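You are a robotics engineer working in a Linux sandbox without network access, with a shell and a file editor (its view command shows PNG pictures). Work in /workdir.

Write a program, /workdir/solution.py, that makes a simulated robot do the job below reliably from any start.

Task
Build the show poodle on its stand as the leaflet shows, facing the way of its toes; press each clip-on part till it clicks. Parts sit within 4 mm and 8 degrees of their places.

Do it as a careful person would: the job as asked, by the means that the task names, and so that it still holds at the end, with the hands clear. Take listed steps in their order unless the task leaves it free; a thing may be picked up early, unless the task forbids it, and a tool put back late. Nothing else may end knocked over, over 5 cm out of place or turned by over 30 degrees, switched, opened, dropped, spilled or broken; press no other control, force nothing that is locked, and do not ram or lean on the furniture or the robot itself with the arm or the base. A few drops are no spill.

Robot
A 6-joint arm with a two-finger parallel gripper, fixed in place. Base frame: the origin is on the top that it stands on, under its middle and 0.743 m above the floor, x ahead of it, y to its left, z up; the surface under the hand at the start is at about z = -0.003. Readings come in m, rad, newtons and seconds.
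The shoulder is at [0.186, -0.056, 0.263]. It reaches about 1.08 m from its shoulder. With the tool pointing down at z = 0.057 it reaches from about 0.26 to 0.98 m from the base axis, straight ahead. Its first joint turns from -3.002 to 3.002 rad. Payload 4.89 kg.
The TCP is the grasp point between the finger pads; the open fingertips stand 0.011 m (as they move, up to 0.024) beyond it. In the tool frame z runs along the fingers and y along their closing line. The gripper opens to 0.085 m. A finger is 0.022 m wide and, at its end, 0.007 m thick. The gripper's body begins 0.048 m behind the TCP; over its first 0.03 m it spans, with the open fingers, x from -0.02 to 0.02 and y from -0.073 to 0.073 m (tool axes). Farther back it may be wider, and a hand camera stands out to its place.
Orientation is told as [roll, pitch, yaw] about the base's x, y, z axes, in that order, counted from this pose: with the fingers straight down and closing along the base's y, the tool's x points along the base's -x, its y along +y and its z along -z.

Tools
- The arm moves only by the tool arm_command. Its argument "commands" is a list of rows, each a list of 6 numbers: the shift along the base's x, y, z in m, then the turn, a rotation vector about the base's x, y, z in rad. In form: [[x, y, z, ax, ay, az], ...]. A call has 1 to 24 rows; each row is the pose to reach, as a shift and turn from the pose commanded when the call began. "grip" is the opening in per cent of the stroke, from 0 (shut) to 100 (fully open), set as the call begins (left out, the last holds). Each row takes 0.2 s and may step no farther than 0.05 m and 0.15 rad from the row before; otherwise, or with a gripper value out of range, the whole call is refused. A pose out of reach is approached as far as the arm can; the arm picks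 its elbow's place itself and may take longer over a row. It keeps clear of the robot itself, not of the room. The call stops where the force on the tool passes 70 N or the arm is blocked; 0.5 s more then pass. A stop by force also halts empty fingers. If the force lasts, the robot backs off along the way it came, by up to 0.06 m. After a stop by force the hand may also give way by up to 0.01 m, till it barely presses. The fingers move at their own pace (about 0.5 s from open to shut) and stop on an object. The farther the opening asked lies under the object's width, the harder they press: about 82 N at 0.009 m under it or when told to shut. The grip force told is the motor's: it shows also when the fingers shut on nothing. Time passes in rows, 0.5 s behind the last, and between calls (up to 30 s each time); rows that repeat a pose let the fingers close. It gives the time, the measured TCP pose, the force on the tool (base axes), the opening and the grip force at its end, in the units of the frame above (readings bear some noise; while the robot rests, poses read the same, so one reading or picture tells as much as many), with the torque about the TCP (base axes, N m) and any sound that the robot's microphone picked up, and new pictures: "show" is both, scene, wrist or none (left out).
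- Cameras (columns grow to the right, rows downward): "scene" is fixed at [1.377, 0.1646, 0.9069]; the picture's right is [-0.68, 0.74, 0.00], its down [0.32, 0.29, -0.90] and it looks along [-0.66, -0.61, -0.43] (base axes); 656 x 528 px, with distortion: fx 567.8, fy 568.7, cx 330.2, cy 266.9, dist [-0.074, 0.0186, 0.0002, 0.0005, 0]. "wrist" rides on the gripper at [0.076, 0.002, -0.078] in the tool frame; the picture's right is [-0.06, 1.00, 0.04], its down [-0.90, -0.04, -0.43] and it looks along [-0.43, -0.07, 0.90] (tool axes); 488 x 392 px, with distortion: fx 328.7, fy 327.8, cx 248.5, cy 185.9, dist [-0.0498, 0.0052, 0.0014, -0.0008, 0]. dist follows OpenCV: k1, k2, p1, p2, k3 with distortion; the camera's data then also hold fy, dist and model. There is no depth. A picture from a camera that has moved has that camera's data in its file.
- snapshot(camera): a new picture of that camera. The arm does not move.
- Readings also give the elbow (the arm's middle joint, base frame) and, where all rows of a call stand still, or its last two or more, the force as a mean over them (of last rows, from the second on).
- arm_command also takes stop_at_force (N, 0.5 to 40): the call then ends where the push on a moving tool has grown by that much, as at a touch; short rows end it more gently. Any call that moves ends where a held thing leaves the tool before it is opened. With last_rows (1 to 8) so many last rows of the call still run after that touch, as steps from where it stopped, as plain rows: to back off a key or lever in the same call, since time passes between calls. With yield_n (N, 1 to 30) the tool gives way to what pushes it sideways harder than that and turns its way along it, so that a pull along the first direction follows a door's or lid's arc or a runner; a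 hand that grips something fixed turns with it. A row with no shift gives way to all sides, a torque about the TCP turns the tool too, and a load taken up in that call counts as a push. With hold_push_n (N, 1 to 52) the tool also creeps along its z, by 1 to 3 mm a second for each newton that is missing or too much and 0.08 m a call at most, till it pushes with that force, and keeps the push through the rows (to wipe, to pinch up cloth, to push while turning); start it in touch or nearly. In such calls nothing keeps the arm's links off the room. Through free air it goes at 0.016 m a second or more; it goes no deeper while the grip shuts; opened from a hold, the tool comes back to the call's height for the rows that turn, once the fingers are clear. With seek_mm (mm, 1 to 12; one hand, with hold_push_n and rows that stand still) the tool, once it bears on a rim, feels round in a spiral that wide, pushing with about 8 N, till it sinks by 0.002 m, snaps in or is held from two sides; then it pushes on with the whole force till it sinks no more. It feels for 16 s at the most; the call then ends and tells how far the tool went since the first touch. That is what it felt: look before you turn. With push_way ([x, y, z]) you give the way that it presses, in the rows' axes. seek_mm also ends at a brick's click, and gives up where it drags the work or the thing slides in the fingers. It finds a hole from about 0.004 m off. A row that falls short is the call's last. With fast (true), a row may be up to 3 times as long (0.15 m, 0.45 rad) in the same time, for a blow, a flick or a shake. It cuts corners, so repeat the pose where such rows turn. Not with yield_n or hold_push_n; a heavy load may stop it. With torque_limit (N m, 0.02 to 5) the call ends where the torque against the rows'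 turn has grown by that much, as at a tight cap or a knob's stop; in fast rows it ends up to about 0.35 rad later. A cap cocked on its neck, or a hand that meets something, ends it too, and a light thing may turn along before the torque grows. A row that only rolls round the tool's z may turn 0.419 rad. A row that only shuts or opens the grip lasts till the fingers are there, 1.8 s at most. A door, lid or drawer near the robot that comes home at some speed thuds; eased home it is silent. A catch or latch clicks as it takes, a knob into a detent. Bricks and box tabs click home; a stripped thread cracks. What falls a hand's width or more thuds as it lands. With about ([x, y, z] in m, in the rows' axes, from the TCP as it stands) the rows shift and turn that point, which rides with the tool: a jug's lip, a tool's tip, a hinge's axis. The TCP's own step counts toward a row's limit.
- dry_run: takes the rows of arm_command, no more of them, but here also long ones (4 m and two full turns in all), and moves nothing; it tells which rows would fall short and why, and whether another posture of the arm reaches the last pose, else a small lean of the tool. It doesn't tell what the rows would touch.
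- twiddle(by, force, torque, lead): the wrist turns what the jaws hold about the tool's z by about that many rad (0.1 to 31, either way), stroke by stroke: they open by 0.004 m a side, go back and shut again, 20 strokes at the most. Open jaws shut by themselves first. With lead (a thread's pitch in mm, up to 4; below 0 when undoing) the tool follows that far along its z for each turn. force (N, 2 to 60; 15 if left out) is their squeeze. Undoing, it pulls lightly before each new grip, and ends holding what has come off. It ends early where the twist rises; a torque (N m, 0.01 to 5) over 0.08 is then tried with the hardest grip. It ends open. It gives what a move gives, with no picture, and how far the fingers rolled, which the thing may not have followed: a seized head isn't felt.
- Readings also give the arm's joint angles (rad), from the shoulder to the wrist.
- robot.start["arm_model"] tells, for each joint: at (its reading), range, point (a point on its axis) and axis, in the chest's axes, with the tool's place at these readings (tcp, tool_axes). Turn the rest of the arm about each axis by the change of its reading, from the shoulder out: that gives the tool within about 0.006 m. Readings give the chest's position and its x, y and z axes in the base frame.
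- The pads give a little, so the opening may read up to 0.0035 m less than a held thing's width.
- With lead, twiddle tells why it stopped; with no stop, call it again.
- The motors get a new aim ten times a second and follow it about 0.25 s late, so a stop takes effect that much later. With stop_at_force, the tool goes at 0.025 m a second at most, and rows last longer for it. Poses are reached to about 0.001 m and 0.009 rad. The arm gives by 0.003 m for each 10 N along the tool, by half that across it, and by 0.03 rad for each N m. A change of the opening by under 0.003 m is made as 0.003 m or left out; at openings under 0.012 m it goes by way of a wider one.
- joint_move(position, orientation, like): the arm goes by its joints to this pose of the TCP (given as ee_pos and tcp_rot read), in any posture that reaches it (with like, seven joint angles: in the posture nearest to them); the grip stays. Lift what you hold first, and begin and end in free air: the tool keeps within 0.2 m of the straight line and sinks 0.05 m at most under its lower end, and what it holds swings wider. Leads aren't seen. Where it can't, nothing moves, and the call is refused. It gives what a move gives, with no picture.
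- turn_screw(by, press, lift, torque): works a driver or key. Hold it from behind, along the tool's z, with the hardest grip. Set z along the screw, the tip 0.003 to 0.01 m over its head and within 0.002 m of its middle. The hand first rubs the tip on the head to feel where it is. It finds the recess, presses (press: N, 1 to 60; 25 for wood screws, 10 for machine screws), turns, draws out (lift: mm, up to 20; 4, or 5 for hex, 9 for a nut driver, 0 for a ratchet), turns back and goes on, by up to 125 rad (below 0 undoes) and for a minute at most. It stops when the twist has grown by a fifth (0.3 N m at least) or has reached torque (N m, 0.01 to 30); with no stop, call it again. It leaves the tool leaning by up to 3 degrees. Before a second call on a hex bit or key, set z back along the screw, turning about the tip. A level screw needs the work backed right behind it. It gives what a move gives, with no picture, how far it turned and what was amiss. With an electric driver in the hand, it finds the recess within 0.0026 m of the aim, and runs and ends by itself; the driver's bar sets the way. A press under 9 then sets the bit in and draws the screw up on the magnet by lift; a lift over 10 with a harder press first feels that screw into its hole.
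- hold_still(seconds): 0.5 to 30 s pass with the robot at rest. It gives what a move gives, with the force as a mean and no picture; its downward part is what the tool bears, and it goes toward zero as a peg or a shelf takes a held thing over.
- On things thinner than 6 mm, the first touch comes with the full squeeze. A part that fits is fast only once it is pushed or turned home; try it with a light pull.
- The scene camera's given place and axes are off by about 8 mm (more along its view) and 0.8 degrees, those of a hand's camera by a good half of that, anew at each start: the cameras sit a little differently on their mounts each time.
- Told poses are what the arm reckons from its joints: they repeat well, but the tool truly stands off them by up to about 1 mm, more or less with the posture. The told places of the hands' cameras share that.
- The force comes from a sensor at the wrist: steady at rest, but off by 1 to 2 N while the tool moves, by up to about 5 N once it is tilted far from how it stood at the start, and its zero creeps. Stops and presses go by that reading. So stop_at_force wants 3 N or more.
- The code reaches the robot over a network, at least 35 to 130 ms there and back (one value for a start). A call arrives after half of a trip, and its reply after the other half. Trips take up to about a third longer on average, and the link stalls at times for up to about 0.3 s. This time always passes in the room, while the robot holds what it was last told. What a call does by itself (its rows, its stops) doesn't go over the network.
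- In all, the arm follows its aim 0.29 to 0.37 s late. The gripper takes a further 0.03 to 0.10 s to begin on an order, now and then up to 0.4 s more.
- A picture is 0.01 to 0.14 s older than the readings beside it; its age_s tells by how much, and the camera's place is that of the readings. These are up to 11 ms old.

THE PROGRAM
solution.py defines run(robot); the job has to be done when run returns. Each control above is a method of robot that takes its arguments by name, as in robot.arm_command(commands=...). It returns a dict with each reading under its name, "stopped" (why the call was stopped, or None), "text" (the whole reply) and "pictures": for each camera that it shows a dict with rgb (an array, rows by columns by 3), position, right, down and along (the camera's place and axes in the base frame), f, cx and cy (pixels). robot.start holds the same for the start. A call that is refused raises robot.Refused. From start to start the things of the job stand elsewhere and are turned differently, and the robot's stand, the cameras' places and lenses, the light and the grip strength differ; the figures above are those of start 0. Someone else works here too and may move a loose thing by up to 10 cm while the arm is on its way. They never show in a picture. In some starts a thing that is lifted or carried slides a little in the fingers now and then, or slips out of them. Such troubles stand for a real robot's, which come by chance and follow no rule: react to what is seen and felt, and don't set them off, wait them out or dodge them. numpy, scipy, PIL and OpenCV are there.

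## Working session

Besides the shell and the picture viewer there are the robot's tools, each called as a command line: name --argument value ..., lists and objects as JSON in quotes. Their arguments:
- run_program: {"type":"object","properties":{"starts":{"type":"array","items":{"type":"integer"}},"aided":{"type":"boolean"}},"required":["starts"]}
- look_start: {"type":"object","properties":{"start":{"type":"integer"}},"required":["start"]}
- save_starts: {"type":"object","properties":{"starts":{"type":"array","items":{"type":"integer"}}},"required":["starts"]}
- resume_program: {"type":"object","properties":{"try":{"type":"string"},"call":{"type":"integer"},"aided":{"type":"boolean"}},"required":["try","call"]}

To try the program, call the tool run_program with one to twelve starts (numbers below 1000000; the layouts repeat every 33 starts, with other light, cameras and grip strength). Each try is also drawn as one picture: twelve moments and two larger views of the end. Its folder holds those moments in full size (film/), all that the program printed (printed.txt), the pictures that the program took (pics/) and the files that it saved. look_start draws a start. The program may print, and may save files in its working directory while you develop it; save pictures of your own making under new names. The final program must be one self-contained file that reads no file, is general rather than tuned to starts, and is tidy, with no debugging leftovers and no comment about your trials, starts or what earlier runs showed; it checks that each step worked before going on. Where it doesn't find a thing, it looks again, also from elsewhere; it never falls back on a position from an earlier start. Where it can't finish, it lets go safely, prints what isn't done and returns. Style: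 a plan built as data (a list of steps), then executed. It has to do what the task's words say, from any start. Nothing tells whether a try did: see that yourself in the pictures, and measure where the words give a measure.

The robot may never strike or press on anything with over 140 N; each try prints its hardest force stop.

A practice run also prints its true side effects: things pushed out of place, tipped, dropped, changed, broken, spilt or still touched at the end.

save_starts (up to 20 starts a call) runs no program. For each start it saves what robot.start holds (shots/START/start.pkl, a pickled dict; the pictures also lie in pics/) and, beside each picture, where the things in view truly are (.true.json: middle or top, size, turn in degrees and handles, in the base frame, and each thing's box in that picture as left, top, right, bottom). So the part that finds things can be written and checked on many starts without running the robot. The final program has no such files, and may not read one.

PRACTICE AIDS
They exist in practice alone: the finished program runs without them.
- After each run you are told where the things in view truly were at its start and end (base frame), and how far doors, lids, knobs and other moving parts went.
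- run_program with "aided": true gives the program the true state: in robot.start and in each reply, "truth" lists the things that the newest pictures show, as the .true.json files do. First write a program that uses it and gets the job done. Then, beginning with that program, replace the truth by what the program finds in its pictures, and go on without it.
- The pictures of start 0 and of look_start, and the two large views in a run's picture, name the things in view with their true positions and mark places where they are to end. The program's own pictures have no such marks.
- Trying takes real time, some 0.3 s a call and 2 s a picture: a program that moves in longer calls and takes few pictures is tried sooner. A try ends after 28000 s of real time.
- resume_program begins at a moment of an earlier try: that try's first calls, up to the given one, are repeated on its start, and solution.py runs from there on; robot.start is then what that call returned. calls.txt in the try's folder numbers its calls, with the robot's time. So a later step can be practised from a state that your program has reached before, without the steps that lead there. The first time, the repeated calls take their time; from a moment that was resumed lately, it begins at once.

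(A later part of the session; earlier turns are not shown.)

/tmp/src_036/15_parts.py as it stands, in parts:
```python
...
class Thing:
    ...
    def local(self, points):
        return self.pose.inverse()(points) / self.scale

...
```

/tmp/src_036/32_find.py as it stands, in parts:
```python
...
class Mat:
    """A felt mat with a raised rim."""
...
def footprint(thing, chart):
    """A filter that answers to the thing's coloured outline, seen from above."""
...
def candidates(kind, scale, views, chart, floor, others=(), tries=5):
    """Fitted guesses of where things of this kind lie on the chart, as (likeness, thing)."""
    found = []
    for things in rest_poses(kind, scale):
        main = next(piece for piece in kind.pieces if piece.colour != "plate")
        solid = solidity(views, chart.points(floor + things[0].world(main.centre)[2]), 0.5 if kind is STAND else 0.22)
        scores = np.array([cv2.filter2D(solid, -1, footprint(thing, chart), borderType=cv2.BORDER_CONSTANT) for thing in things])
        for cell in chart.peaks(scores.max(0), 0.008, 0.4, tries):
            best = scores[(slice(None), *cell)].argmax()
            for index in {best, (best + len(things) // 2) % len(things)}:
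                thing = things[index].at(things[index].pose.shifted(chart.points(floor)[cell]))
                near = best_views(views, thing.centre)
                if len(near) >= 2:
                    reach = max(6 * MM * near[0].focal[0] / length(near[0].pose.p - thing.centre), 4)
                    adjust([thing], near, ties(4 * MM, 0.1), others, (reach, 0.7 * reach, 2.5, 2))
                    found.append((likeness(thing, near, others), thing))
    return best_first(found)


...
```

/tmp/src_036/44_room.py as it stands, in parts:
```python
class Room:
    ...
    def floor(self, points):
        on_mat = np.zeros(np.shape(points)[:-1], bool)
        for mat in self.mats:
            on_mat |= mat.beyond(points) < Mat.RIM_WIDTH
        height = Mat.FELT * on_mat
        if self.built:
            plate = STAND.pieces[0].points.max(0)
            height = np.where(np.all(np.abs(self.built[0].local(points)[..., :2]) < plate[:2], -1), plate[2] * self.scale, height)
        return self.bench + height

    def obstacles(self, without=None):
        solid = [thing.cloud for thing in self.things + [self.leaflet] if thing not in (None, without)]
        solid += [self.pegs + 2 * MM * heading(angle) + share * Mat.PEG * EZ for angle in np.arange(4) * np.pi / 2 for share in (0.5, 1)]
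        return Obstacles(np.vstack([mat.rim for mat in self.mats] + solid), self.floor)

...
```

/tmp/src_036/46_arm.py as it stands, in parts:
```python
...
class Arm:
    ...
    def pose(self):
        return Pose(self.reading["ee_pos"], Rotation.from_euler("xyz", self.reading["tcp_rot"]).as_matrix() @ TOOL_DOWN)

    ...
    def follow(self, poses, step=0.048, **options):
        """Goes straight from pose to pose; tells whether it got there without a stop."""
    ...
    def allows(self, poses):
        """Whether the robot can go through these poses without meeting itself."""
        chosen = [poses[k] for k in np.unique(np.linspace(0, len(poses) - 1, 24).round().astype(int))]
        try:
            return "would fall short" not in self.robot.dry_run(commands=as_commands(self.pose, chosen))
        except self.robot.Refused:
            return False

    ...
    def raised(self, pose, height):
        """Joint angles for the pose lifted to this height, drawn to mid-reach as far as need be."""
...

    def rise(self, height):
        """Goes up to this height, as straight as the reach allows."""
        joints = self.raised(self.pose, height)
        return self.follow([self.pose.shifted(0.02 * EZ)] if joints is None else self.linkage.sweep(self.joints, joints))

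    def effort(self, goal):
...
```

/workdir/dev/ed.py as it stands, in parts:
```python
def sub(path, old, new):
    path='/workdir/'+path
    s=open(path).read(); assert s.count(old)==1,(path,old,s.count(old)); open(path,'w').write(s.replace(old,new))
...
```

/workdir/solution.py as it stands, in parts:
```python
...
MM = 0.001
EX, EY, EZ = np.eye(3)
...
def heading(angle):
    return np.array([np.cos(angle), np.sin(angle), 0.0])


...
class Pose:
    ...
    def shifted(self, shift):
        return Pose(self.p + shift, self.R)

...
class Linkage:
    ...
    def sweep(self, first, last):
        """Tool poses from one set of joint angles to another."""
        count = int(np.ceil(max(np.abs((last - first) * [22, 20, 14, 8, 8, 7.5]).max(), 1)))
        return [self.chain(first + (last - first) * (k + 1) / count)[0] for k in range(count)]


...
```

```bash
cd /workdir && head -300 src/60_build.py
```

```text
# ----------------------------------------------------------------------------------- building

# A step puts a part on `seat` (mm, in the frame of the part `carrier`). It meets its pin `entry` mm
# above the seat, and is clear of everything `clear` mm above it.
Step = namedtuple("Step", "kind carrier seat entry clear")

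PLAN = [
    *[Step(CUFF, STAND, (x, y, 32.5), 49.5, 49.5) for x, y in FEET],
    *[Step(HIND_LEG, STAND, (x, y, 60.5), 21.5, 21.5) for x, y in FEET[:2]],
    *[Step(FORELEG, STAND, (x, y, 60.5), 21.5, 21.5) for x, y in FEET[2:]],
    Step(BODY, STAND, (0, 0, 122.5), 12.5, 12.5),
    Step(NECK, BODY, (58, 0, 57.5), 58, 58),
    Step(MANE, BODY, (58, 0, 57.5), 42, 58),
    Step(COLLAR, BODY, (58, 0, 79.5), 20, 36),
    Step(HEAD, BODY, (58, 0, 99.5), 16, 16),
    *[Step(EAR, HEAD, (0, y, 2.6), 18, 40) for y in (36, -36)],
    Step(TOPKNOT, HEAD, (0, 0, 39.8), 12.2, 12.2),
    Step(TAIL, BODY, (-68, 0, 57.5), 13, 13),
    Step(POMPOM, TAIL, (0, 0, 36), 11, 11),
]
CARRIERS = {step.carrier for step in PLAN}

# stages: how often the part must be put down before it can be fitted; swivel: how the shutting fingers move it;
# ready: the tool's pose before it closes in.
Grasp = namedtuple("Grasp", "merit tool width stages swivel opening ready", defaults=(None, None))
FIT_SLANT, STAND_SLANT = np.radians([33, 78])  # at most, between the fingers and a part's axis, to fit it or stand it up
CLIP_FORCE, SEAT_FORCE = 61.0, 7.0
MAX_SLIP = 4.5 * MM  # a part that has slid farther in the fingers is put down and taken anew


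def jaw_frames(thing):
    """Tool axes for taking the thing, each with the point to take it at and a handicap."""
    kind, axis = thing.kind, thing.axis
    point = thing.world(kind.grip * EZ)
    if kind.jaws and axis[2] > 0.8:
        lines = [(thing.pose.R @ turn(roll * EX) @ heading(np.radians(jaw)), point, 6 * abs(roll))
                 for jaw in kind.jaws for roll in (0, 0.25, -0.25, 0.5, -0.5)]
    elif kind.jaws:
        ahead = thing.pose.R[:, 0]
        lines = [np.cos(roll) * heading(bearing(ahead) + angle) + np.sin(roll) * EZ
                 for angle in np.arange(24) * np.pi / 12 for roll in (0, 0.2, -0.2, 0.4, -0.4, 0.55, -0.55, 0.7, -0.7)]
        lines = [(line, point, abs(line[2])) for line in lines if abs(line @ ahead) < np.cos(np.radians(kind.jaws[0] - 6))]
    elif abs(axis[2]) > 0.8:
        lines = [(line, point + kind.aside * np.cross(line, axis), 0)
                 for line in (thing.pose.R @ heading(angle) for angle in np.arange(24) * np.pi / 12)]
    else:
        level = unit(np.cross(axis, EZ))
        lines = [(side * turn(roll * axis) @ level, point + offset * MM * axis, 5 * abs(roll) + 0.7 * abs(offset) ** 0.5)
                 for side in (1, -1) for roll in (0, 0.2, -0.2, 0.4, -0.4)
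                 for offset in (0, 6, -6, -26, -38, -44) if offset * MM > -0.9 * kind.grip]
        lines += [(side * axis, thing.centre + offset * MM * level, 2 + 0.3 * abs(offset))
                  for side in (1, -1) for offset in (0, 3.5, -3.5, 7, -7)]
    for line, place, handicap in lines:
        down = -axis if axis[2] > 0.8 else unit(line * line[2] - EZ)
        for pitch in np.radians([0, 12, -12, 20, -20, 25, -25, 31, -31, 38, -38, 46, -46, 53, -53, 61, -61]):
            z = turn(pitch * line) @ unit(down - line * (down @ line))
            yield np.c_[np.cross(line, z), line, z], place, handicap


def grasps(lying, arm, yaw=0.0, height=0.0):
    """Ways to take a thing, the best first: with room round the fingers, and fit to set it upright.

    With `yaw`, the fingers come askew, at this `height` on its axis; unless the thing is soft, they
    turn it by that much as they shut.
    """
    kind, obstacles, found = lying.kind, arm.room.obstacles(lying), []
    pivot = lying.world(height * EZ)
    askew = Pose(pivot, turn(yaw * EZ)) @ Pose(-pivot)
    swivel = Pose() if kind.soft else askew
    thing, faced = lying.at(swivel @ lying.pose), lying.at(askew @ lying.pose)
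    cloud, before = thing.cloud, lying.cloud
    if yaw and not kind.soft and thing.contains(obstacles.points, -MM).any():
        return []
    for R, point, handicap in jaw_frames(faced):
        if yaw and (abs(R[:, 1] @ faced.axis) > 0.5 or length(point - pivot) > 0.01):
            continue
        slant, local = angle_between(R[:, 2], -thing.axis), (cloud - point) @ R
        handicap += (8 * abs(yaw) + 1.5 * angle_between(R[:, 2], -EZ) ** 2 + 3 * min(slant, FIT_SLANT)
                     + 1.5 * min(slant, 1.4) ** 2 + 10 * max(slant - (1.2 if kind.rights_itself else 2), 0))
        for depth in MM * np.array([9, 6, 3.5, 1.5]):
            low, high = pinched(local, depth)
            width = min(high - low, STROKE)
            tool = Pose(point + R[:, 2] * (depth - tip_reach(width)), R)
            effort = arm.effort(tool)
            if effort == np.inf:
                break
            lift = max(1.2 * MM - obstacles.above(tool, width, obstacles.floor)[0], 0) / max(-R[2, 2], 0.1)
            if lift > 3 * MM or width > STROKE - 0.005 or (kind.jaws and abs(low + high) > 3 * MM):
                continue
            tool, depth = backed_off(tool, lift), depth - lift
            pads, rest = obstacles.above(thing.pose.inverse() @ tool, width + 0.01, lambda points: 0)
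            can_stand = pads > 0.5 * MM and rest > 4 * MM and slant < STAND_SLANT
            stages = 0 if slant < FIT_SLANT and can_stand else 1 if can_stand else 2
            merit = -handicap - 5 * stages - 0.1 * (9 - depth / MM) - 0.4 * max(3.5 - depth / MM, 0) - 0.15 * effort
            found.append(Grasp(merit, tool, width, stages, swivel))
    rated = []
    for grasp in sorted(found, key=lambda grasp: -grasp.merit):
        if len(rated) > 40 and grasp.merit + 8 < max(other.merit for other in rated) - 3:
            break
        shut = obstacles.to_hand(grasp.tool, grasp.width)
        if shut < -4 * MM:
            continue
        back, local = backed_off(grasp.tool, 0.03), grasp.tool.inverse()(before)
        span = 2 * np.abs(pinched(local, tip_reach(grasp.width))).max()
        spare, opening = max((min(arm.clearance(grasp.tool, gap, obstacles), arm.clearance(back, gap, obstacles),
                                  obstacles.to_points(grasp.tool, gap, before), shut, 4 * MM), gap)
                             for gap in np.minimum(span + MM * np.array([16, 10, 6]), STROKE))
        ready = backed_off(grasp.tool, np.clip(tip_reach(opening) - local[:, 2].min(), 0, 0.045) + 0.012)
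        if spare > -4 * MM and arm.effort(ready) < np.inf:
            merit = grasp.merit + 2 * spare / MM + 4 * min(spare / MM, 0)
            rated.append(grasp._replace(merit=merit, opening=opening, ready=ready))
    return sorted(rated, key=lambda grasp: -grasp.merit)


def approaches(thing):
    """Ways for the fingers to come, the plainest first: (yaw, height, the merit that makes it needless)."""
    kind = thing.kind
    yield 0, 0, np.inf
    if abs(thing.axis[2]) < 0.3 and not kind.jaws:
        heights = [kind.grip] + [kind.grip - 0.038] * (kind.grip > 0.045)
        for pace, enough in ((0.25, -9), (0.06, -40)):
            for yaw, side, height in itertools.product(np.arange(pace, 1.3 if kind.soft else 1.1, pace), (1, -1), heights):
                yield side * yaw, height, enough - 8 * yaw


def shoves(thing, arm):
    """Ways to push a hemmed-in thing into the open with the shut fingers: (first tool pose, shift)."""
    obstacles, cloud = arm.room.obstacles(thing), thing.cloud
    leans = [np.zeros(3)] + [lean * heading(angle) for lean in (0.3, 0.6, 0.75, 0.9) for angle in np.arange(16) * np.pi / 8]
    for least, shift in itertools.product((0, -2 * MM), arm.room.escapes(thing, arm.linkage.base)[:12]):
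        way = unit(shift)
        along, aside = ((cloud - thing.centre) @ np.c_[way, np.cross(EZ, way)]).T
        behind = np.r_[thing.centre[:2], cloud[:, 2].min()] + way * (along[np.abs(aside) < 0.015].min() - 0.015)
        places = [behind + offset * MM * np.cross(EZ, way) + share * np.ptp(cloud[:, 2]) * EZ
                  for offset in (0, 7, -7) for share in (0.3, 0.65)]
        for place, lean, yaw in itertools.product(places, leans, bearing(way) + np.arange(4) * np.pi / 2):
            tool = backed_off(Pose(place, turn(lean) @ turn(yaw * EZ) @ TOOL_DOWN), tip_reach(0))
            if arm.effort(backed_off(tool, 0.035)) < np.inf and all(
                    arm.clearance(tool.shifted(share * shift), 0, obstacles) > least for share in (0, 0.3, 0.6, 1.1)):
                yield tool, shift + 0.005 * way
                break


def backed_off(tool, distance):
    return tool.shifted(-distance * tool.R[:, 2])


def skew(thing, pose):
    """The angle by which a part is off a pose; a round part may be turned any way about its axis."""
    return length(rotvec_of(thing.pose.R @ pose.R.T)) if thing.kind.jaws else angle_between(thing.axis, pose.R[:, 2])


class Builder:
    """Carries out the steps."""

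    def __init__(self, robot):
        self.room = Room()
        self.arm = Arm(robot, self.room)
        self.lookout = Lookout(self.arm, self.room)
        self.failed_grasps, self.laid, self.unclicked = [], [], []

    def merit(self, thing):
        return next((grasp.merit for grasp in self.best_grasps(thing)), -np.inf)

    def overshadowed(self, steps):
        """A loose part that would be hard to take once the model has grown beside it, or None."""
        room, stand = self.room, self.room.built[0]
        late = [step.kind for step in steps if step.carrier is not STAND]
        near = [thing for thing in room.loose if thing.kind in late and length(thing.centre - stand.centre) < 0.22]
        for step in steps:
            room.built.append(Thing(step.kind, room.seat(step), room.scale))
        merits = [self.merit(thing) for thing in near]
        room.built = [stand]
        return next((thing for thing, later in zip(near, merits) if later < -10 and self.merit(thing) > later + 3), None)

    def in_the_way(self, thing):
        """A loose neighbour that makes this part hard to take and is easier to take itself, or None."""
        room, loose = self.room, self.room.loose
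        near = [other for other in loose if other is not thing and length(other.centre - thing.centre) < 0.15]
        merit = self.merit(thing) if near else 0
        if merit > -15:
            return None
        room.loose = [other for other in loose if other not in near]
        grasp = next(self.best_grasps(thing), None)
        room.loose = loose
        if grasp is None or grasp.merit < merit + 8:
            return None
        touched = (other for other in near if clash(thing.at(grasp.swivel @ thing.pose), other)
                   or min(Obstacles.to_points(tool, grasp.opening, other.cloud) for tool in (grasp.tool, grasp.ready)) < 4 * MM)
        return next((other for other in touched if self.merit(other) > merit), None)

    def make_room(self, steps):
        """Puts such parts aside while they can still be taken."""
        for _ in range(8):
            try:
                if self.arm.load:
                    self.set_down()
                self.lookout.find_missing()
                thing = self.overshadowed(steps)
                if thing is None:
                    return
                self.pick(thing, self.lookout.measure(thing))
            except Dropped as dropped:
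                self.room.missing.append(dropped.thing)
            except Trouble:
                continue

    def carry_out(self, step):
        """Takes a part, stands it up if need be, fits it and checks it; tries again where that goes wrong."""
        arm, reason = self.arm, "it could not be brought to its place"
        self.laid.clear()
        for attempt in range(20):
            clicks = arm.clicks
            try:
                try:
                    if arm.load:
                        self.set_down()
                    thing, views = self.choose(step.kind)
                    neighbour = self.in_the_way(thing) if attempt % 8 < 4 else None
                    if neighbour:
                        self.pick(neighbour, self.lookout.measure(neighbour))
                        continue
                    self.pick(thing, views, step)
                    thing = self.fit(step)
                except Dropped as dropped:
                    reason, thing = dropped, dropped.thing
                    arm.grip(arm.gap + 0.03)
                    arm.follow([backed_off(arm.pose, 0.05)], 0.01)
                if thing and self.confirm(step, thing, clicks):
                    return
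            except Trouble as trouble:
                reason = trouble
        raise Trouble(f"{step.kind.name}: {reason}")

    def choose(self, kind):
        """A loose part of this kind, freshly measured, with its pictures."""
        for _ in range(6):
            self.lookout.find_missing()
            parts = [thing for thing in self.room.loose if thing.kind is kind] or self.lookout.find_any(kind)
            if not parts:
                break
            thing = min(parts, key=self.awkwardness)
            views = self.lookout.measure(thing)
            if views:
                return thing, views
        raise Lost(f"no {kind.name} was found")

    def awkwardness(self, thing):
        space = self.room.obstacles(thing).tree.query(thing.cloud)[0].min()
        return length(thing.centre) - 10 * min(space, 0.03) - (thing.axis[2] > 0.9) - 10 * thing.centre[2]

    def best_grasps(self, thing, step=None):
        """The grasps in order of merit; those that failed before, or do not suit the step, drop back."""
        options = []
        for yaw, height, enough in approaches(thing):
            if all(grasp.merit < enough for grasp in options):
                options += [grasp._replace(merit=grasp.merit - 10 * sum(
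                    length(tool.p - grasp.tool.p) < 5 * MM and np.abs(np.diag(tool.R.T @ grasp.tool.R)).min() > 0.96
                    for tool in self.failed_grasps)) for grasp in grasps(thing, self.arm, yaw, height)[:150]]
        while options:
            options.sort(key=lambda grasp: grasp.merit)
            grasp = options.pop()
            load = thing.at(grasp.tool.inverse() @ thing.pose)
            if step and not grasp.stages and not self.seatings(step, load, grasp.width, 12):
                options.append(grasp._replace(merit=grasp.merit - 5, stages=1))
            else:
                yield grasp

    def shove(self, thing):
        """Pushes a hemmed-in part into the open; tells whether there was a way to."""
        arm = self.arm
        for tool, shift in itertools.islice(shoves(thing, arm), 10):
            if arm.travel(backed_off(tool, 0.035), 0):
                reached = arm.feel_to(tool, 0.004, 4)
                if reached:
                    arm.follow([tool.shifted(shift)], 0.004, stop_at_force=3)
                arm.shift(-0.04 * tool.R[:, 2])
                if reached:
                    self.failed_grasps.clear()
                    self.room.lose(thing)
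                    return True
        return False

    def pick(self, thing, views, step=None):
        """Takes and lifts a part that has just been measured in these views."""
        arm = self.arm
        if not views:
            raise Trouble("it has moved")
        if sum(length(tool.p - thing.centre) < 0.05 for tool in self.failed_grasps) > 2 and self.shove(thing):
            raise Trouble("it lay too close to something")
        for grasp in itertools.islice(self.best_grasps(thing, step), 60):
            if arm.travel(grasp.ready, grasp.opening):
                break
        else:
            self.shove(thing)
            raise Trouble("there is no way to take it")
        view, seen, others = arm.picture(), thing.at(thing.pose), self.room.besides(thing)
        adjust([seen], views + [view], ties(2 * MM, 0.03), others, (4, 2.5, 2))
        if agreement(seen, [view], others) < 0.45:
            raise Trouble("it has moved")
```

```bash
cd /workdir && tail -n +301 src/60_build.py
```

```text
        goal = grasp.tool.shifted(seen.centre - thing.centre)
        thing.pose = seen.pose
        if not self.close_on(thing, grasp, goal):
            self.failed_grasps.append(goal)
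            arm.grip(grasp.opening)
            arm.follow([grasp.ready], 0.01)
            raise Trouble("the fingers did not get hold of it")
        self.failed_grasps.clear()
        self.room.loose.remove(thing)
        arm.load = thing.at(arm.pose.inverse() @ grasp.swivel @ thing.pose)
        arm.load.nudge(-EY * np.mean(pinched(arm.load.cloud, tip_reach(arm.gap))))
        arm.follow([arm.pose.shifted(0.016 * EZ)], 0.006)
        arm.follow(arm.linkage.sweep(arm.joints, arm.raised(arm.pose, arm.pose.p[2] + 0.02)), 0.015)
        self.check_load()

    def check_load(self, rise=0.0):
        """Measures the held part and gives the picture; if it has slid, the hand rises and the try is given up."""
        view = self.arm.picture()
        if self.lookout.measure_load(view) > MAX_SLIP:
            self.arm.shift(rise * EZ)
            raise Trouble("it slid in the fingers")
        return view

    def close_on(self, thing, grasp, goal):
        """Brings the open fingers round the part and shuts them; tells whether they hold it."""
        arm = self.arm
        if not (arm.feel_to(goal, 0.004, 6) and arm.settle(goal, 0.8 * MM)):
            return False
        arm.grip(grasp.width - 0.011)
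        if thing.kind.soft and arm.reading["grasp_force"] < 9:
            arm.grip(grasp.width - 0.0145)
        return -4 < (grasp.width - arm.gap) / MM < (14 if thing.kind.soft else 6) and arm.reading["grasp_force"] > 5

    def let_go(self, opening):
        """Opens the fingers and draws the hand back from the part; gives the part."""
        arm = self.arm
        thing, arm.load = arm.load.at(arm.held.pose), None
        arm.grip(opening)
        arm.follow([backed_off(arm.pose, 0.048)], 0.01)
        return thing

    def placings(self, load, gap, poses, rise):
        """Those of a held part's poses that leave room for the hand: (pose, opening), the best first."""
        arm, obstacles, rated = self.arm, self.room.obstacles(), []
        opening = min(max(gap, np.ptp(pinched(load.cloud, tip_reach(gap)))) + 0.01, STROKE)
        for pose in poses:
            tool = pose @ load.pose.inverse()
            effort = max(arm.effort(tool), arm.effort(tool.shifted(rise * EZ)), arm.effort(backed_off(tool, 0.05)))
            spare = min(obstacles.to_hand(tool, gap), 8 * MM) if effort < np.inf else 0
            for at in (tool, tool.shifted(rise * EZ), backed_off(tool, 0.025), backed_off(tool, 0.05)):
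                if spare > 0:
                    spare = min(spare, arm.clearance(at, opening, obstacles))
            if spare > 0:
                rated.append((spare / MM - 0.4 * effort, pose, opening))
        return [entry[1:] for entry in best_first(rated)]

    def seatings(self, step, load, gap, turns):
        yaws = [0] if step.kind.jaws else np.arange(turns) * 2 * np.pi / turns
        seat = self.room.seat(step) @ Pose(R=np.eye(3) if step.kind.jaws else turn(-EZ * bearing(load.pose.R[1])))
        return self.placings(load, gap, [seat @ Pose(R=turn(yaw * EZ)) for yaw in yaws], step.clear * MM * load.scale + 0.015)

    def resting_poses(self, lean, drop):
        """Free places for the held part with its axis at this lean, `drop` over the ground: (pose, opening)."""
        arm, load = self.arm, self.arm.load
        aslant = abs(float(load.axis[1]))
        for level in [np.cross(load.axis, EY)] * (aslant < 0.97) + [EZ - load.axis[2] * load.axis] * (aslant > 0.2):
            up = np.cos(lean) * load.axis - np.sin(lean) * unit(level) * np.copysign(1, level[2])
            rest = load.at(Pose(R=swing(up, EZ) @ load.pose.R))
            rest.nudge(-np.r_[rest.centre[:2], rest.cloud[:, 2].min() - drop])
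            spots = self.room.free_places(rest, arm.pose.p, arm.linkage.base)
            best = (self.placings(load, arm.gap, poses, 0.025)[:8 if lean or load.kind.jaws else 3] for poses in spots)
            yield from itertools.islice(itertools.chain.from_iterable(best), 10)

    def is_handy(self, thing, leaning):
        """Whether a part put down like this could be taken well again; it is not laid twice the same way."""
        if leaning and thing.kind.tumbles:
            return True
        if leaning and any(length(old.centre - thing.centre) < 0.03 and old.axis @ thing.axis > 0.6 for old in self.laid):
            return False
        return any(grasp.stages <= leaning for grasp in grasps(thing, self.arm)[:1])

    def resting_places(self):
        """Where to put the held part down: as upright as the grasp allows, and where it can be taken well again."""
        load, kind = self.arm.load, self.arm.load.kind
        leans = (0, 15, 25, 32, 37, 44, 52, 65, 75, 85, 100, 120, 150, 180) if kind.rights_itself else kind.leans
        for drop in (0, 0.004, 0.012):
            awkward = []
            for lean in np.radians(leans):
                for pose, opening in self.resting_poses(lean, drop):
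                    if self.is_handy(load.at(pose), lean > 0):
                        yield pose, opening
                    else:
                        awkward.append((pose, opening))
            yield from awkward

    def set_down(self):
        """Puts the held part on a free spot."""
        arm = self.arm
        for pose, opening in itertools.islice(self.resting_places(), 15):
            above = pose.shifted(0.025 * EZ) @ arm.load.pose.inverse()
            if arm.travel(above):
                slip = self.lookout.measure_load(arm.picture())
                if MAX_SLIP < slip < np.inf:
                    raise Trouble("it slid in the fingers")
                tool = self.tool_for(pose) if pose.R[2, 2] > 0.99 else pose @ arm.load.pose.inverse()
                if arm.feel_to(tool.shifted(4 * MM * EZ), 0.004, 5) or slip == np.inf:
                    arm.follow([tool.shifted(-1.5 * MM * EZ)], 0.001, stop_at_force=3)
                    self.laid += [arm.held] * (not arm.load.kind.rights_itself)
                    self.room.loose.append(self.let_go(opening))
                    return
                arm.follow([above], 0.01)
        raise Trouble("there is no place to put it down")

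    def tool_for(self, seat):
        """The tool pose that brings the held part to the seat; a round part keeps its turn."""
        held = self.arm.held
        R = seat.R if held.kind.jaws else swing(held.axis, seat.R[:, 2]) @ held.pose.R
        return Pose(seat.p, R) @ self.arm.load.pose.inverse()

    def fit(self, step):
        """Sets the held part on its pin, pushes it home and gives it; None if this grasp does not allow that."""
        arm, clear = self.arm, step.clear * MM * self.room.scale + 0.015
        opening = self.hover(step, clear) if angle_between(arm.load.axis, -EZ) < FIT_SLANT + 0.1 else None
        if opening is None:
            return None
        for _ in range(3):
            home = self.align(step)
            idle = arm.force
            if self.thread(step, home, idle):
                arm.push(idle, CLIP_FORCE if step.kind.clips else SEAT_FORCE, home.p[2] - 0.007)
                arm.ease(idle)
                return self.let_go(opening)
            arm.follow([arm.pose.shifted((home.p[2] + clear - arm.pose.p[2]) * EZ)], 0.005)
            self.sight()
        raise Trouble("it would not go onto its pin")

    def hover(self, step, height):
        """Brings the held part to this height over its seat; gives the opening to let go with, or None."""
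        arm = self.arm
        for looked in (False, True):
            opening = next((opening for pose, opening in self.seatings(step, arm.load, arm.gap, 36)[:8]
                            if arm.travel(pose.shifted(height * EZ) @ arm.load.pose.inverse())), None)
            if opening is None or self.sight() or looked:
                break
            arm.shift(0.04 * EZ)
            self.lookout.find_model()
        return opening

    def sight(self):
        """Measures the held part and the model in one picture; False if the model is hidden or has been moved."""
        view = self.check_load(0.04)
        return self.lookout.measure_model([view], [self.arm.held])

    def align(self, step):
        """Brings the held part's bore just over its pin, by sight; gives the tool's pose for the seated part."""
        arm, entry = self.arm, step.entry * MM * self.room.scale
        arm.settle(self.tool_for(self.room.seat(step)).shifted((entry + 0.005) * EZ), 0.5 * MM)
        self.sight()
        home = self.tool_for(self.room.seat(step))
        arm.settle(home.shifted((entry + 0.003) * EZ), 0.5 * MM)
        return home

    def thread(self, step, home, idle):
        """Slides the held part down its pin, feeling for the bore if need be; tells whether it is on the pin."""
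        arm, entry = self.arm, step.entry * MM * self.room.scale
        if not arm.feel_to(home.shifted((entry - 0.006) * EZ), 0.0015, 6) and arm.pose.p[2] - home.p[2] > entry - 0.0035:
            arm.rest(4, hold_push_n=8, seek_mm=4, push_way=[0, 0, -1])
        for tries_left in (2, 1, 0):
            arm.ease(idle)
            above = arm.pose.p[2] - home.p[2]
            if above < 0.007:
                return True
            if tries_left:
                arm.follow([arm.pose.shifted((0.002 - above) * EZ)], 0.003, stop_at_force=12)
        self.check_load(entry + 0.03)
        return above < entry - 0.003

    def confirm(self, step, thing, clicks):
        """Looks whether the part that left the hand sits in its place, and presses it if it has not clicked."""
        room = self.room
        room.loose.append(thing)
        for presses_left in (2, 1, 0):
            if length((thing.pose.p - room.seat(step).p)[:2]) > 0.015 or not self.lookout.measure_seated(thing, step):
                room.lose(thing)
                return False
            seat = room.seat(step)
            off = thing.pose.p - seat.p
            if self.arm.clicks > clicks if step.kind.clips else length(off) < 0.003 and skew(thing, seat) < 0.1:
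                break
            if not step.kind.clips or length(off[:2]) > 0.004 or angle_between(thing.axis, EZ) > 0.15:
                return False
            if presses_left:
                self.press_on(thing)
        else:
            self.unclicked.append(step.kind.name)
        yaw = bearing(thing.pose.R[:, 0]) if step.kind.jaws else 0
        thing.pose = Pose(thing.pose.p, turn(yaw * EZ)) if step.kind in CARRIERS else seat
        room.loose.remove(thing)
        room.built.append(thing)
        return True

    def come_down(self, place, yaws, gap, obstacles):
        """Lowers the open fingers round a place of the model, tips level with it; gives the idle force, or None."""
        arm = self.arm
        tools = [place @ Pose(tip_reach(0) * EZ, turn(yaw * EZ) @ TOOL_DOWN) for yaw in yaws]
        rated = [(min(arm.clearance(tool, gap, obstacles), 0.01), tool) for tool in tools]
        for _, tool in best_first((spare - MM * arm.effort(tool), tool) for spare, tool in rated if spare > -MM):
            if arm.travel(tool.shifted(0.05 * EZ), gap):
                idle = arm.force
                arm.settle(tool.shifted(0.03 * EZ), 0.5 * MM)
                if arm.feel_to(tool, 0.004, 6):
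                    return idle
                arm.shift(0.04 * EZ)
        return None

    def press_on(self, thing):
        """Presses on a seated part with the fingertips, shut round any pin on its top; tells whether it clicked."""
        arm, clicks = self.arm, self.arm.clicks
        top = Pose(thing.world((thing.pieces[0].points[:, 2].max() + 3 * MM) * EZ))
        idle = self.come_down(top, np.arange(16) * np.pi / 8, 0.016, self.room.obstacles(thing))
        if idle is not None:
            arm.grip(0)
            arm.push(idle, CLIP_FORCE, arm.pose.p[2] - 0.012)
            arm.ease(idle)
            arm.grip(0.016)
            arm.shift(0.04 * EZ)
        return arm.clicks > clicks

    def straighten_head(self):
        """Turns the head the way of the toes, by closing the fingers on its muzzle where that belongs."""
        arm, room = self.arm, self.room
        head = room.head[0]
        muzzle = Pose(head.pose.p, room.built[0].pose.R) @ Pose(np.array([46, 0, 10]) * MM * room.scale)
        width = 0.022 * room.scale
        gap = min(width + 0.016 + 2.6 * abs(head.local(muzzle.p)[1]), STROKE)
        if self.come_down(muzzle, (0, np.pi), gap, room.obstacles()) is not None:
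            arm.grip(width - 0.005)
            arm.grip(width + 0.016)
            arm.shift(0.06 * EZ)

    def inspect(self):
        """Looks the finished model over and straightens its head; gives what is still amiss."""
        room = self.room
        stand = room.built[0]
        for tries_left in (2, 1, 0):
            views = self.arm.look(stand.world(0.16 * EZ), 0.3, 4, (0.6, 0.9, 1.15), subject=stand)
            if not self.lookout.measure_model(views):
                self.lookout.find_model()
            elif tries_left and angle_between(room.head[0].pose.R[:, 0], stand.pose.R[:, 0]) > np.radians(4):
                self.straighten_head()
            else:
                break
        places, amiss = {STAND: stand}, [f"the {name} did not click" for name in self.unclicked]
        for step, thing in zip(PLAN, room.built[1:]):
            place = places[step.kind] = thing.at(Pose(places[step.carrier].world(np.array(step.seat) * MM), stand.pose.R))
            if step.kind in (NECK, COLLAR):  # these lie hidden under the head
                continue
            adjust([thing], views, ties(2 * MM, 0.02), room.built)
            gain = agreement(thing, views, room.built) - agreement(place, views, room.besides(thing))
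            if gain > 0.2 and (length(thing.centre - place.centre) > 4 * MM or skew(thing, place.pose) > np.radians(8)):
                amiss.append(f"the {step.kind.name} is out of place")
        return amiss

    def withdraw(self):
        """Puts down what the hand holds and takes the hand clear of the bench."""
        arm = self.arm
        with suppress(Trouble):
            if arm.load:
                self.set_down()
        with suppress(Trouble):
            if arm.load:
                arm.follow([arm.pose.shifted(-arm.pose.p[2] * EZ)], 0.005, stop_at_force=5)
                self.let_go(arm.gap + 0.02)
            arm.rise(Lookout.HEIGHT + 0.08)


def run(robot):
    builder, steps = Builder(robot), list(PLAN)
    try:
        builder.lookout.survey([step.kind for step in steps])
        builder.make_room(steps)
        while steps:
            builder.carry_out(steps[0])
            steps.pop(0)
        amiss = builder.inspect()
    except (Trouble, Lost) as trouble:
        amiss = [str(trouble), "still to be fitted: " + (", ".join(step.kind.name for step in steps) or "nothing")]
    builder.withdraw()
    print("Not done: " + "; ".join(amiss) if amiss else "The poodle is built, and every clip-on part has clicked.")
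```

```bash
cd /workdir && cat src/*.py > /tmp/all.py && python3 - <<'E'
import ast,re,collections
s=open('/tmp/all.py').read()
t=ast.parse(s)
names=set()
for n in ast.walk(t):
    if isinstance(n,(ast.FunctionDef,ast.ClassDef)): names.add(n.name)
    if isinstance(n,ast.Attribute) and isinstance(n.ctx,ast.Store): names.add(n.attr)
    if isinstance(n,ast.Name) and isinstance(n.ctx,ast.Store): names.add(n.id)
    if isinstance(n,ast.arg): names.add(n.arg)
for n in sorted(names):
    if len(re.findall(r'\b'+n+r'\b',s))<2: print('once',n)
# unused locals / args
for f in ast.walk(t):
    if isinstance(f,ast.FunctionDef):
        st={n.id for n in ast.walk(f) if isinstance(n,ast.Name) and isinstance(n.ctx,ast.Store)}|{a.arg for a in f.args.args}
        ld={n.id for n in ast.walk(f) if isinstance(n,ast.Name) and isinstance(n.ctx,ast.Load)}
        u=st-ld-{'_','self','cls'}
        if u: print(f.name,u)
L=s.split('\n')
print(collections.Counter(min(len(l)//5*5,140) for l in L if len(l)>115))
for i,l in enumerate(L):
    if len(l)>128: print(i+1,len(l),l.strip()[:80])
E
python3 --version; cat dev/debug.py | head -60; cat dev/digest.sh
```

```text
once __call__
once __matmul__
once run
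Counter({115: 39, 120: 34, 125: 7, 130: 1, 135: 1})
773 129 scores = np.array([cv2.filter2D(solid, -1, footprint(thing, chart), borderType=c
992 130 height = np.where(np.all(np.abs(self.built[0].local(points)[..., :2]) < plate[:2
997 137 solid += [self.pegs + 2 * MM * heading(angle) + share * Mat.PEG * EZ for angle i
Python 3.13.15


# ======== development wrapper (not part of the final program) ========
import pickle, time, sys, traceback, os
np.set_printoptions(precision=1, suppress=True, linewidth=200)
cv2.setNumThreads(1)
class Spy:
    def __init__(s, robot, start=None, n=0):
        s.r, s.start, s.Refused, s.n, s.truth, s.pics, s.t = robot, start or robot.start, robot.Refused, n, robot.start.get('truth') or [], [], 0
        s.f = open('trace.txt', 'w')
    def log(s, *a): print(*a, file=s.f, flush=True)
    def __getattr__(s, name):
        def call(**k):
            if s.n > 2100: raise KeyboardInterrupt('too many calls')
            r = getattr(s.r, name)(**k); s.n += 1
            if r.get('truth'): s.truth = r['truth']
            if name == 'snapshot':
                a = getattr(B[0], 'arm', None) if B else None
                s.pics.append(dict(n=s.n, cam=k['camera'], pic=r['pictures'][k['camera']], truth=r.get('truth'), reading={x: y for x, y in (a.reading if a else s.start).items() if x != 'pictures'}, who=[f.name for f in traceback.extract_stack()[-7:-1]]))
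                s.log(f'  #{s.n} pic', s.pics[-1]['who'][-2])
            elif name == 'dry_run':
                if 'would fall short' in r: s.log(f'  #{s.n} dry', r['text'][:130])
            else:
                s.t = r['t']
                extra = {x: y for x, y in r.items() if x not in ('text', 't', 'ee_pos', 'tcp_rot', 'contact_force', 'torque', 'finger_gap', 'grasp_force', 'joint angles', 'elbow', 'chest position', 'chest axes', 'truth', 'pictures') and not x.startswith(('stops so far', 'joints allow', 'stopped in', 'mean force')) and y is not None}
                if 'changed by as much' in str(extra.get('stopped')): extra['stopped'] = extra['stopped'][11:17] + 'force'
                s.log(f'  #{s.n} t{r["t"]:.0f}', len(k.get('commands', [])), np.array(k['commands'][-1][:3]) * 1e3 if 'commands' in k else name, {x: round(y, 1) if isinstance(y, float) else y for x, y in k.items() if x != 'commands'} or '', '->', np.array(r['ee_pos']) * 1e3, 'F', r['contact_force'], 'gap %.1f/%.0f' % (r['finger_gap'] * 1e3, r['grasp_force']), extra or '')
            return r
        return call
B = []; FITS = []
def dump(t): return (t.kind.name, t.pose.p, t.pose.R, t.scale)
def terr(t):
    c = [u for u in B[0].arm.robot.truth if t.kind.name.replace('pompom', 'pompon').replace('tail', 'poodle tail') in u['name']]
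    if not c: return ''
    u = min(c, key=lambda u: length(t.centre - u['centre']))
    return f'err {(t.centre - u["centre"]) * 1e3} truetilt {u["tilt"]}'
def tilt(t): return np.degrees(angle_between(t.axis, EZ))
def note(tag, t):
    a = B[0].arm; FITS.append((a.robot.n, tag, dump(t), [dump(o) for o in a.room.things if o is not t], a.camera.correction.p, a.camera.correction.R))
def wrap(cls, name, before=None, after=None):
    if not hasattr(cls, name): return
    f = getattr(cls, name)
    def g(self, *a, **k):
        c = before(self, *a, **k) if before else None
        r = f(self, *a, **k)
        if after: after(self, c, r, *a, **k)
        return r
    setattr(cls, name, g)
def L(*a): B[0].arm.robot.log(*a)
exec(HOOKS)
def save_state(b, k):
    r = b.room
    pickle.dump(dict(n=b.arm.robot.n, start={x: y for x, y in b.arm.robot.start.items()}, bench=r.bench, scale=r.scale, pegs=r.pegs, mats=[(m.pose.p, m.pose.R, m.half) for m in r.mats], leaf=(r.leaflet.kind.points, r.leaflet.pose.p, r.leaflet.pose.R),
                     built=[dump(t) for t in r.built], loose=[dump(t) for t in r.loose], cam=(b.arm.camera.correction.p, b.arm.camera.correction.R, b.arm.camera.white), mount=(b.arm.mount.p, b.arm.mount.R), reading={x: y for x, y in b.arm.reading.items() if x != 'pictures'}), open(f'state{k}.pkl', 'wb'))
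KINDS = {k.name: k for k in list(globals().values()) if isinstance(k, Kind)}
def undump(d): return Thing(KINDS[d[0]], Pose(d[1], turn(rotvec_of(d[2]))), d[3])
def load_state(b, s):
    r = b.room; r.bench, r.scale, r.pegs = s['bench'], s['scale'], s['pegs'] if RESUME[0] > '013' else s['pegs'][:80:8] - [.002, 0, .006]
    for p, R, h in s['mats']:
        m = Mat.__new__(Mat); m.pose, m.half = Pose(p, R), h; r.mats.append(m)
#!/bin/bash
# usage: digest.sh RUNPREFIX
for d in $(ls -d /workdir/runs/$1_start* | sort -V); do
python3 - $d <<'P'
import sys,re
T=open(sys.argv[1]+'/trace.txt').read().split('\n'); k='s'; ev=[]; F=0
for l in T:
    if l.startswith('STEP'): k=l.split()[1]
    m=re.search(r' F \[(.*?)\]',l)
    if m: F=max(F,sum(float(x)**2 for x in m[1].split(','))**.5)
    if 'leant' in l: ev.append(f'{k}:LEANT '+l.split()[0]+l[l.index("{'the") if "{'the" in l else -60:][:60])
    for w in ('TROUBLE','SEARCH','OVERSH',' shove',' press_on',' straighten','GONE','NOT SEEN','Traceback'):
        if w in l: ev.append(f'{k}:'+l.strip().replace('TROUBLE ','')[:48])
print(sys.argv[1].split('/')[-1],'Fmax %.0f'%F,T[-2][4:],'|','; '.join(ev)[:900])
P
done
```

```bash
cd /workdir && python3 - <<'E'
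exec(open('/workdir/dev/ed.py').read())
sub('src/46_arm.py','''    def rise(self, height):
        """Goes up to this height, as straight as the reach allows."""
        joints = self.raised(self.pose, height)
        return self.follow([self.pose.shifted(0.02 * EZ)] if joints is None else self.linkage.sweep(self.joints, joints))
''','''    def rise(self, height, step=0.048):
        """Goes up to this height, as straight as the reach allows."""
        joints = self.raised(self.pose, height)
        self.follow([self.pose.shifted(0.02 * EZ)] if joints is None else self.linkage.sweep(self.joints, joints), step)
''')
sub('src/60_build.py','''        arm.follow(arm.linkage.sweep(arm.joints, arm.raised(arm.pose, arm.pose.p[2] + 0.02)), 0.015)
''','''        arm.rise(arm.pose.p[2] + 0.02, 0.015)
''')
sub('src/32_find.py','''        scores = np.array([cv2.filter2D(solid, -1, footprint(thing, chart), borderType=cv2.BORDER_CONSTANT) for thing in things])
''','''        scores = np.array([cv2.filter2D(solid, -1, footprint(thing, chart), borderType=cv2.BORDER_CONSTANT)
                           for thing in things])
''')
sub('src/44_room.py','''            height = np.where(np.all(np.abs(self.built[0].local(points)[..., :2]) < plate[:2], -1), plate[2] * self.scale, height)
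''','''            on_plate = np.all(np.abs(self.built[0].local(points)[..., :2]) < plate[:2], -1)
            height = np.where(on_plate, plate[2] * self.scale, height)
''')
sub('src/44_room.py','''        solid += [self.pegs + 2 * MM * heading(angle) + share * Mat.PEG * EZ for angle in np.arange(4) * np.pi / 2 for share in (0.5, 1)]
''','''        solid += [self.pegs + 2 * MM * heading(angle) + share * Mat.PEG * EZ
                  for angle in np.arange(4) * np.pi / 2 for share in (0.5, 1)]
''')
E
grep -n "\.rise(" src/*.py; head -3 src/42_hand.py src/44_room.py src/46_arm.py src/15_parts.py; dev/build.sh final; python3 -c "import solution"; awk 'length>124' solution.py | wc -l; grep -n -i -E "start [0-9]|trial|debug|truth|open\(|pickle|print\(" solution.py; rm -rf /tmp/src_038; cp -r src /tmp/src_038
```

```text
src/50_survey.py:25:        arm.rise(self.HEIGHT + 0.04)
src/60_build.py:313:        arm.rise(arm.pose.p[2] + 0.02, 0.015)
src/60_build.py:574:            arm.rise(Lookout.HEIGHT + 0.08)
==> src/42_hand.py <==
STROKE = 0.085



==> src/44_room.py <==
class Room:
    """What is known of the bench and the things on it."""


==> src/46_arm.py <==
class Dropped(Trouble):
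    """The held part has left the fingers."""


==> src/15_parts.py <==
class Kind:
    """A sort of part: upright, its axis is z and its underside lies at z = 0.

6
729:def footprint(thing, chart):
773:        scores = np.array([cv2.filter2D(solid, -1, footprint(thing, chart), borderType=cv2.BORDER_CONSTANT)
2161:    print("Not done: " + "; ".join(amiss) if amiss else "The poodle is built, and every clip-on part has clicked.")
```

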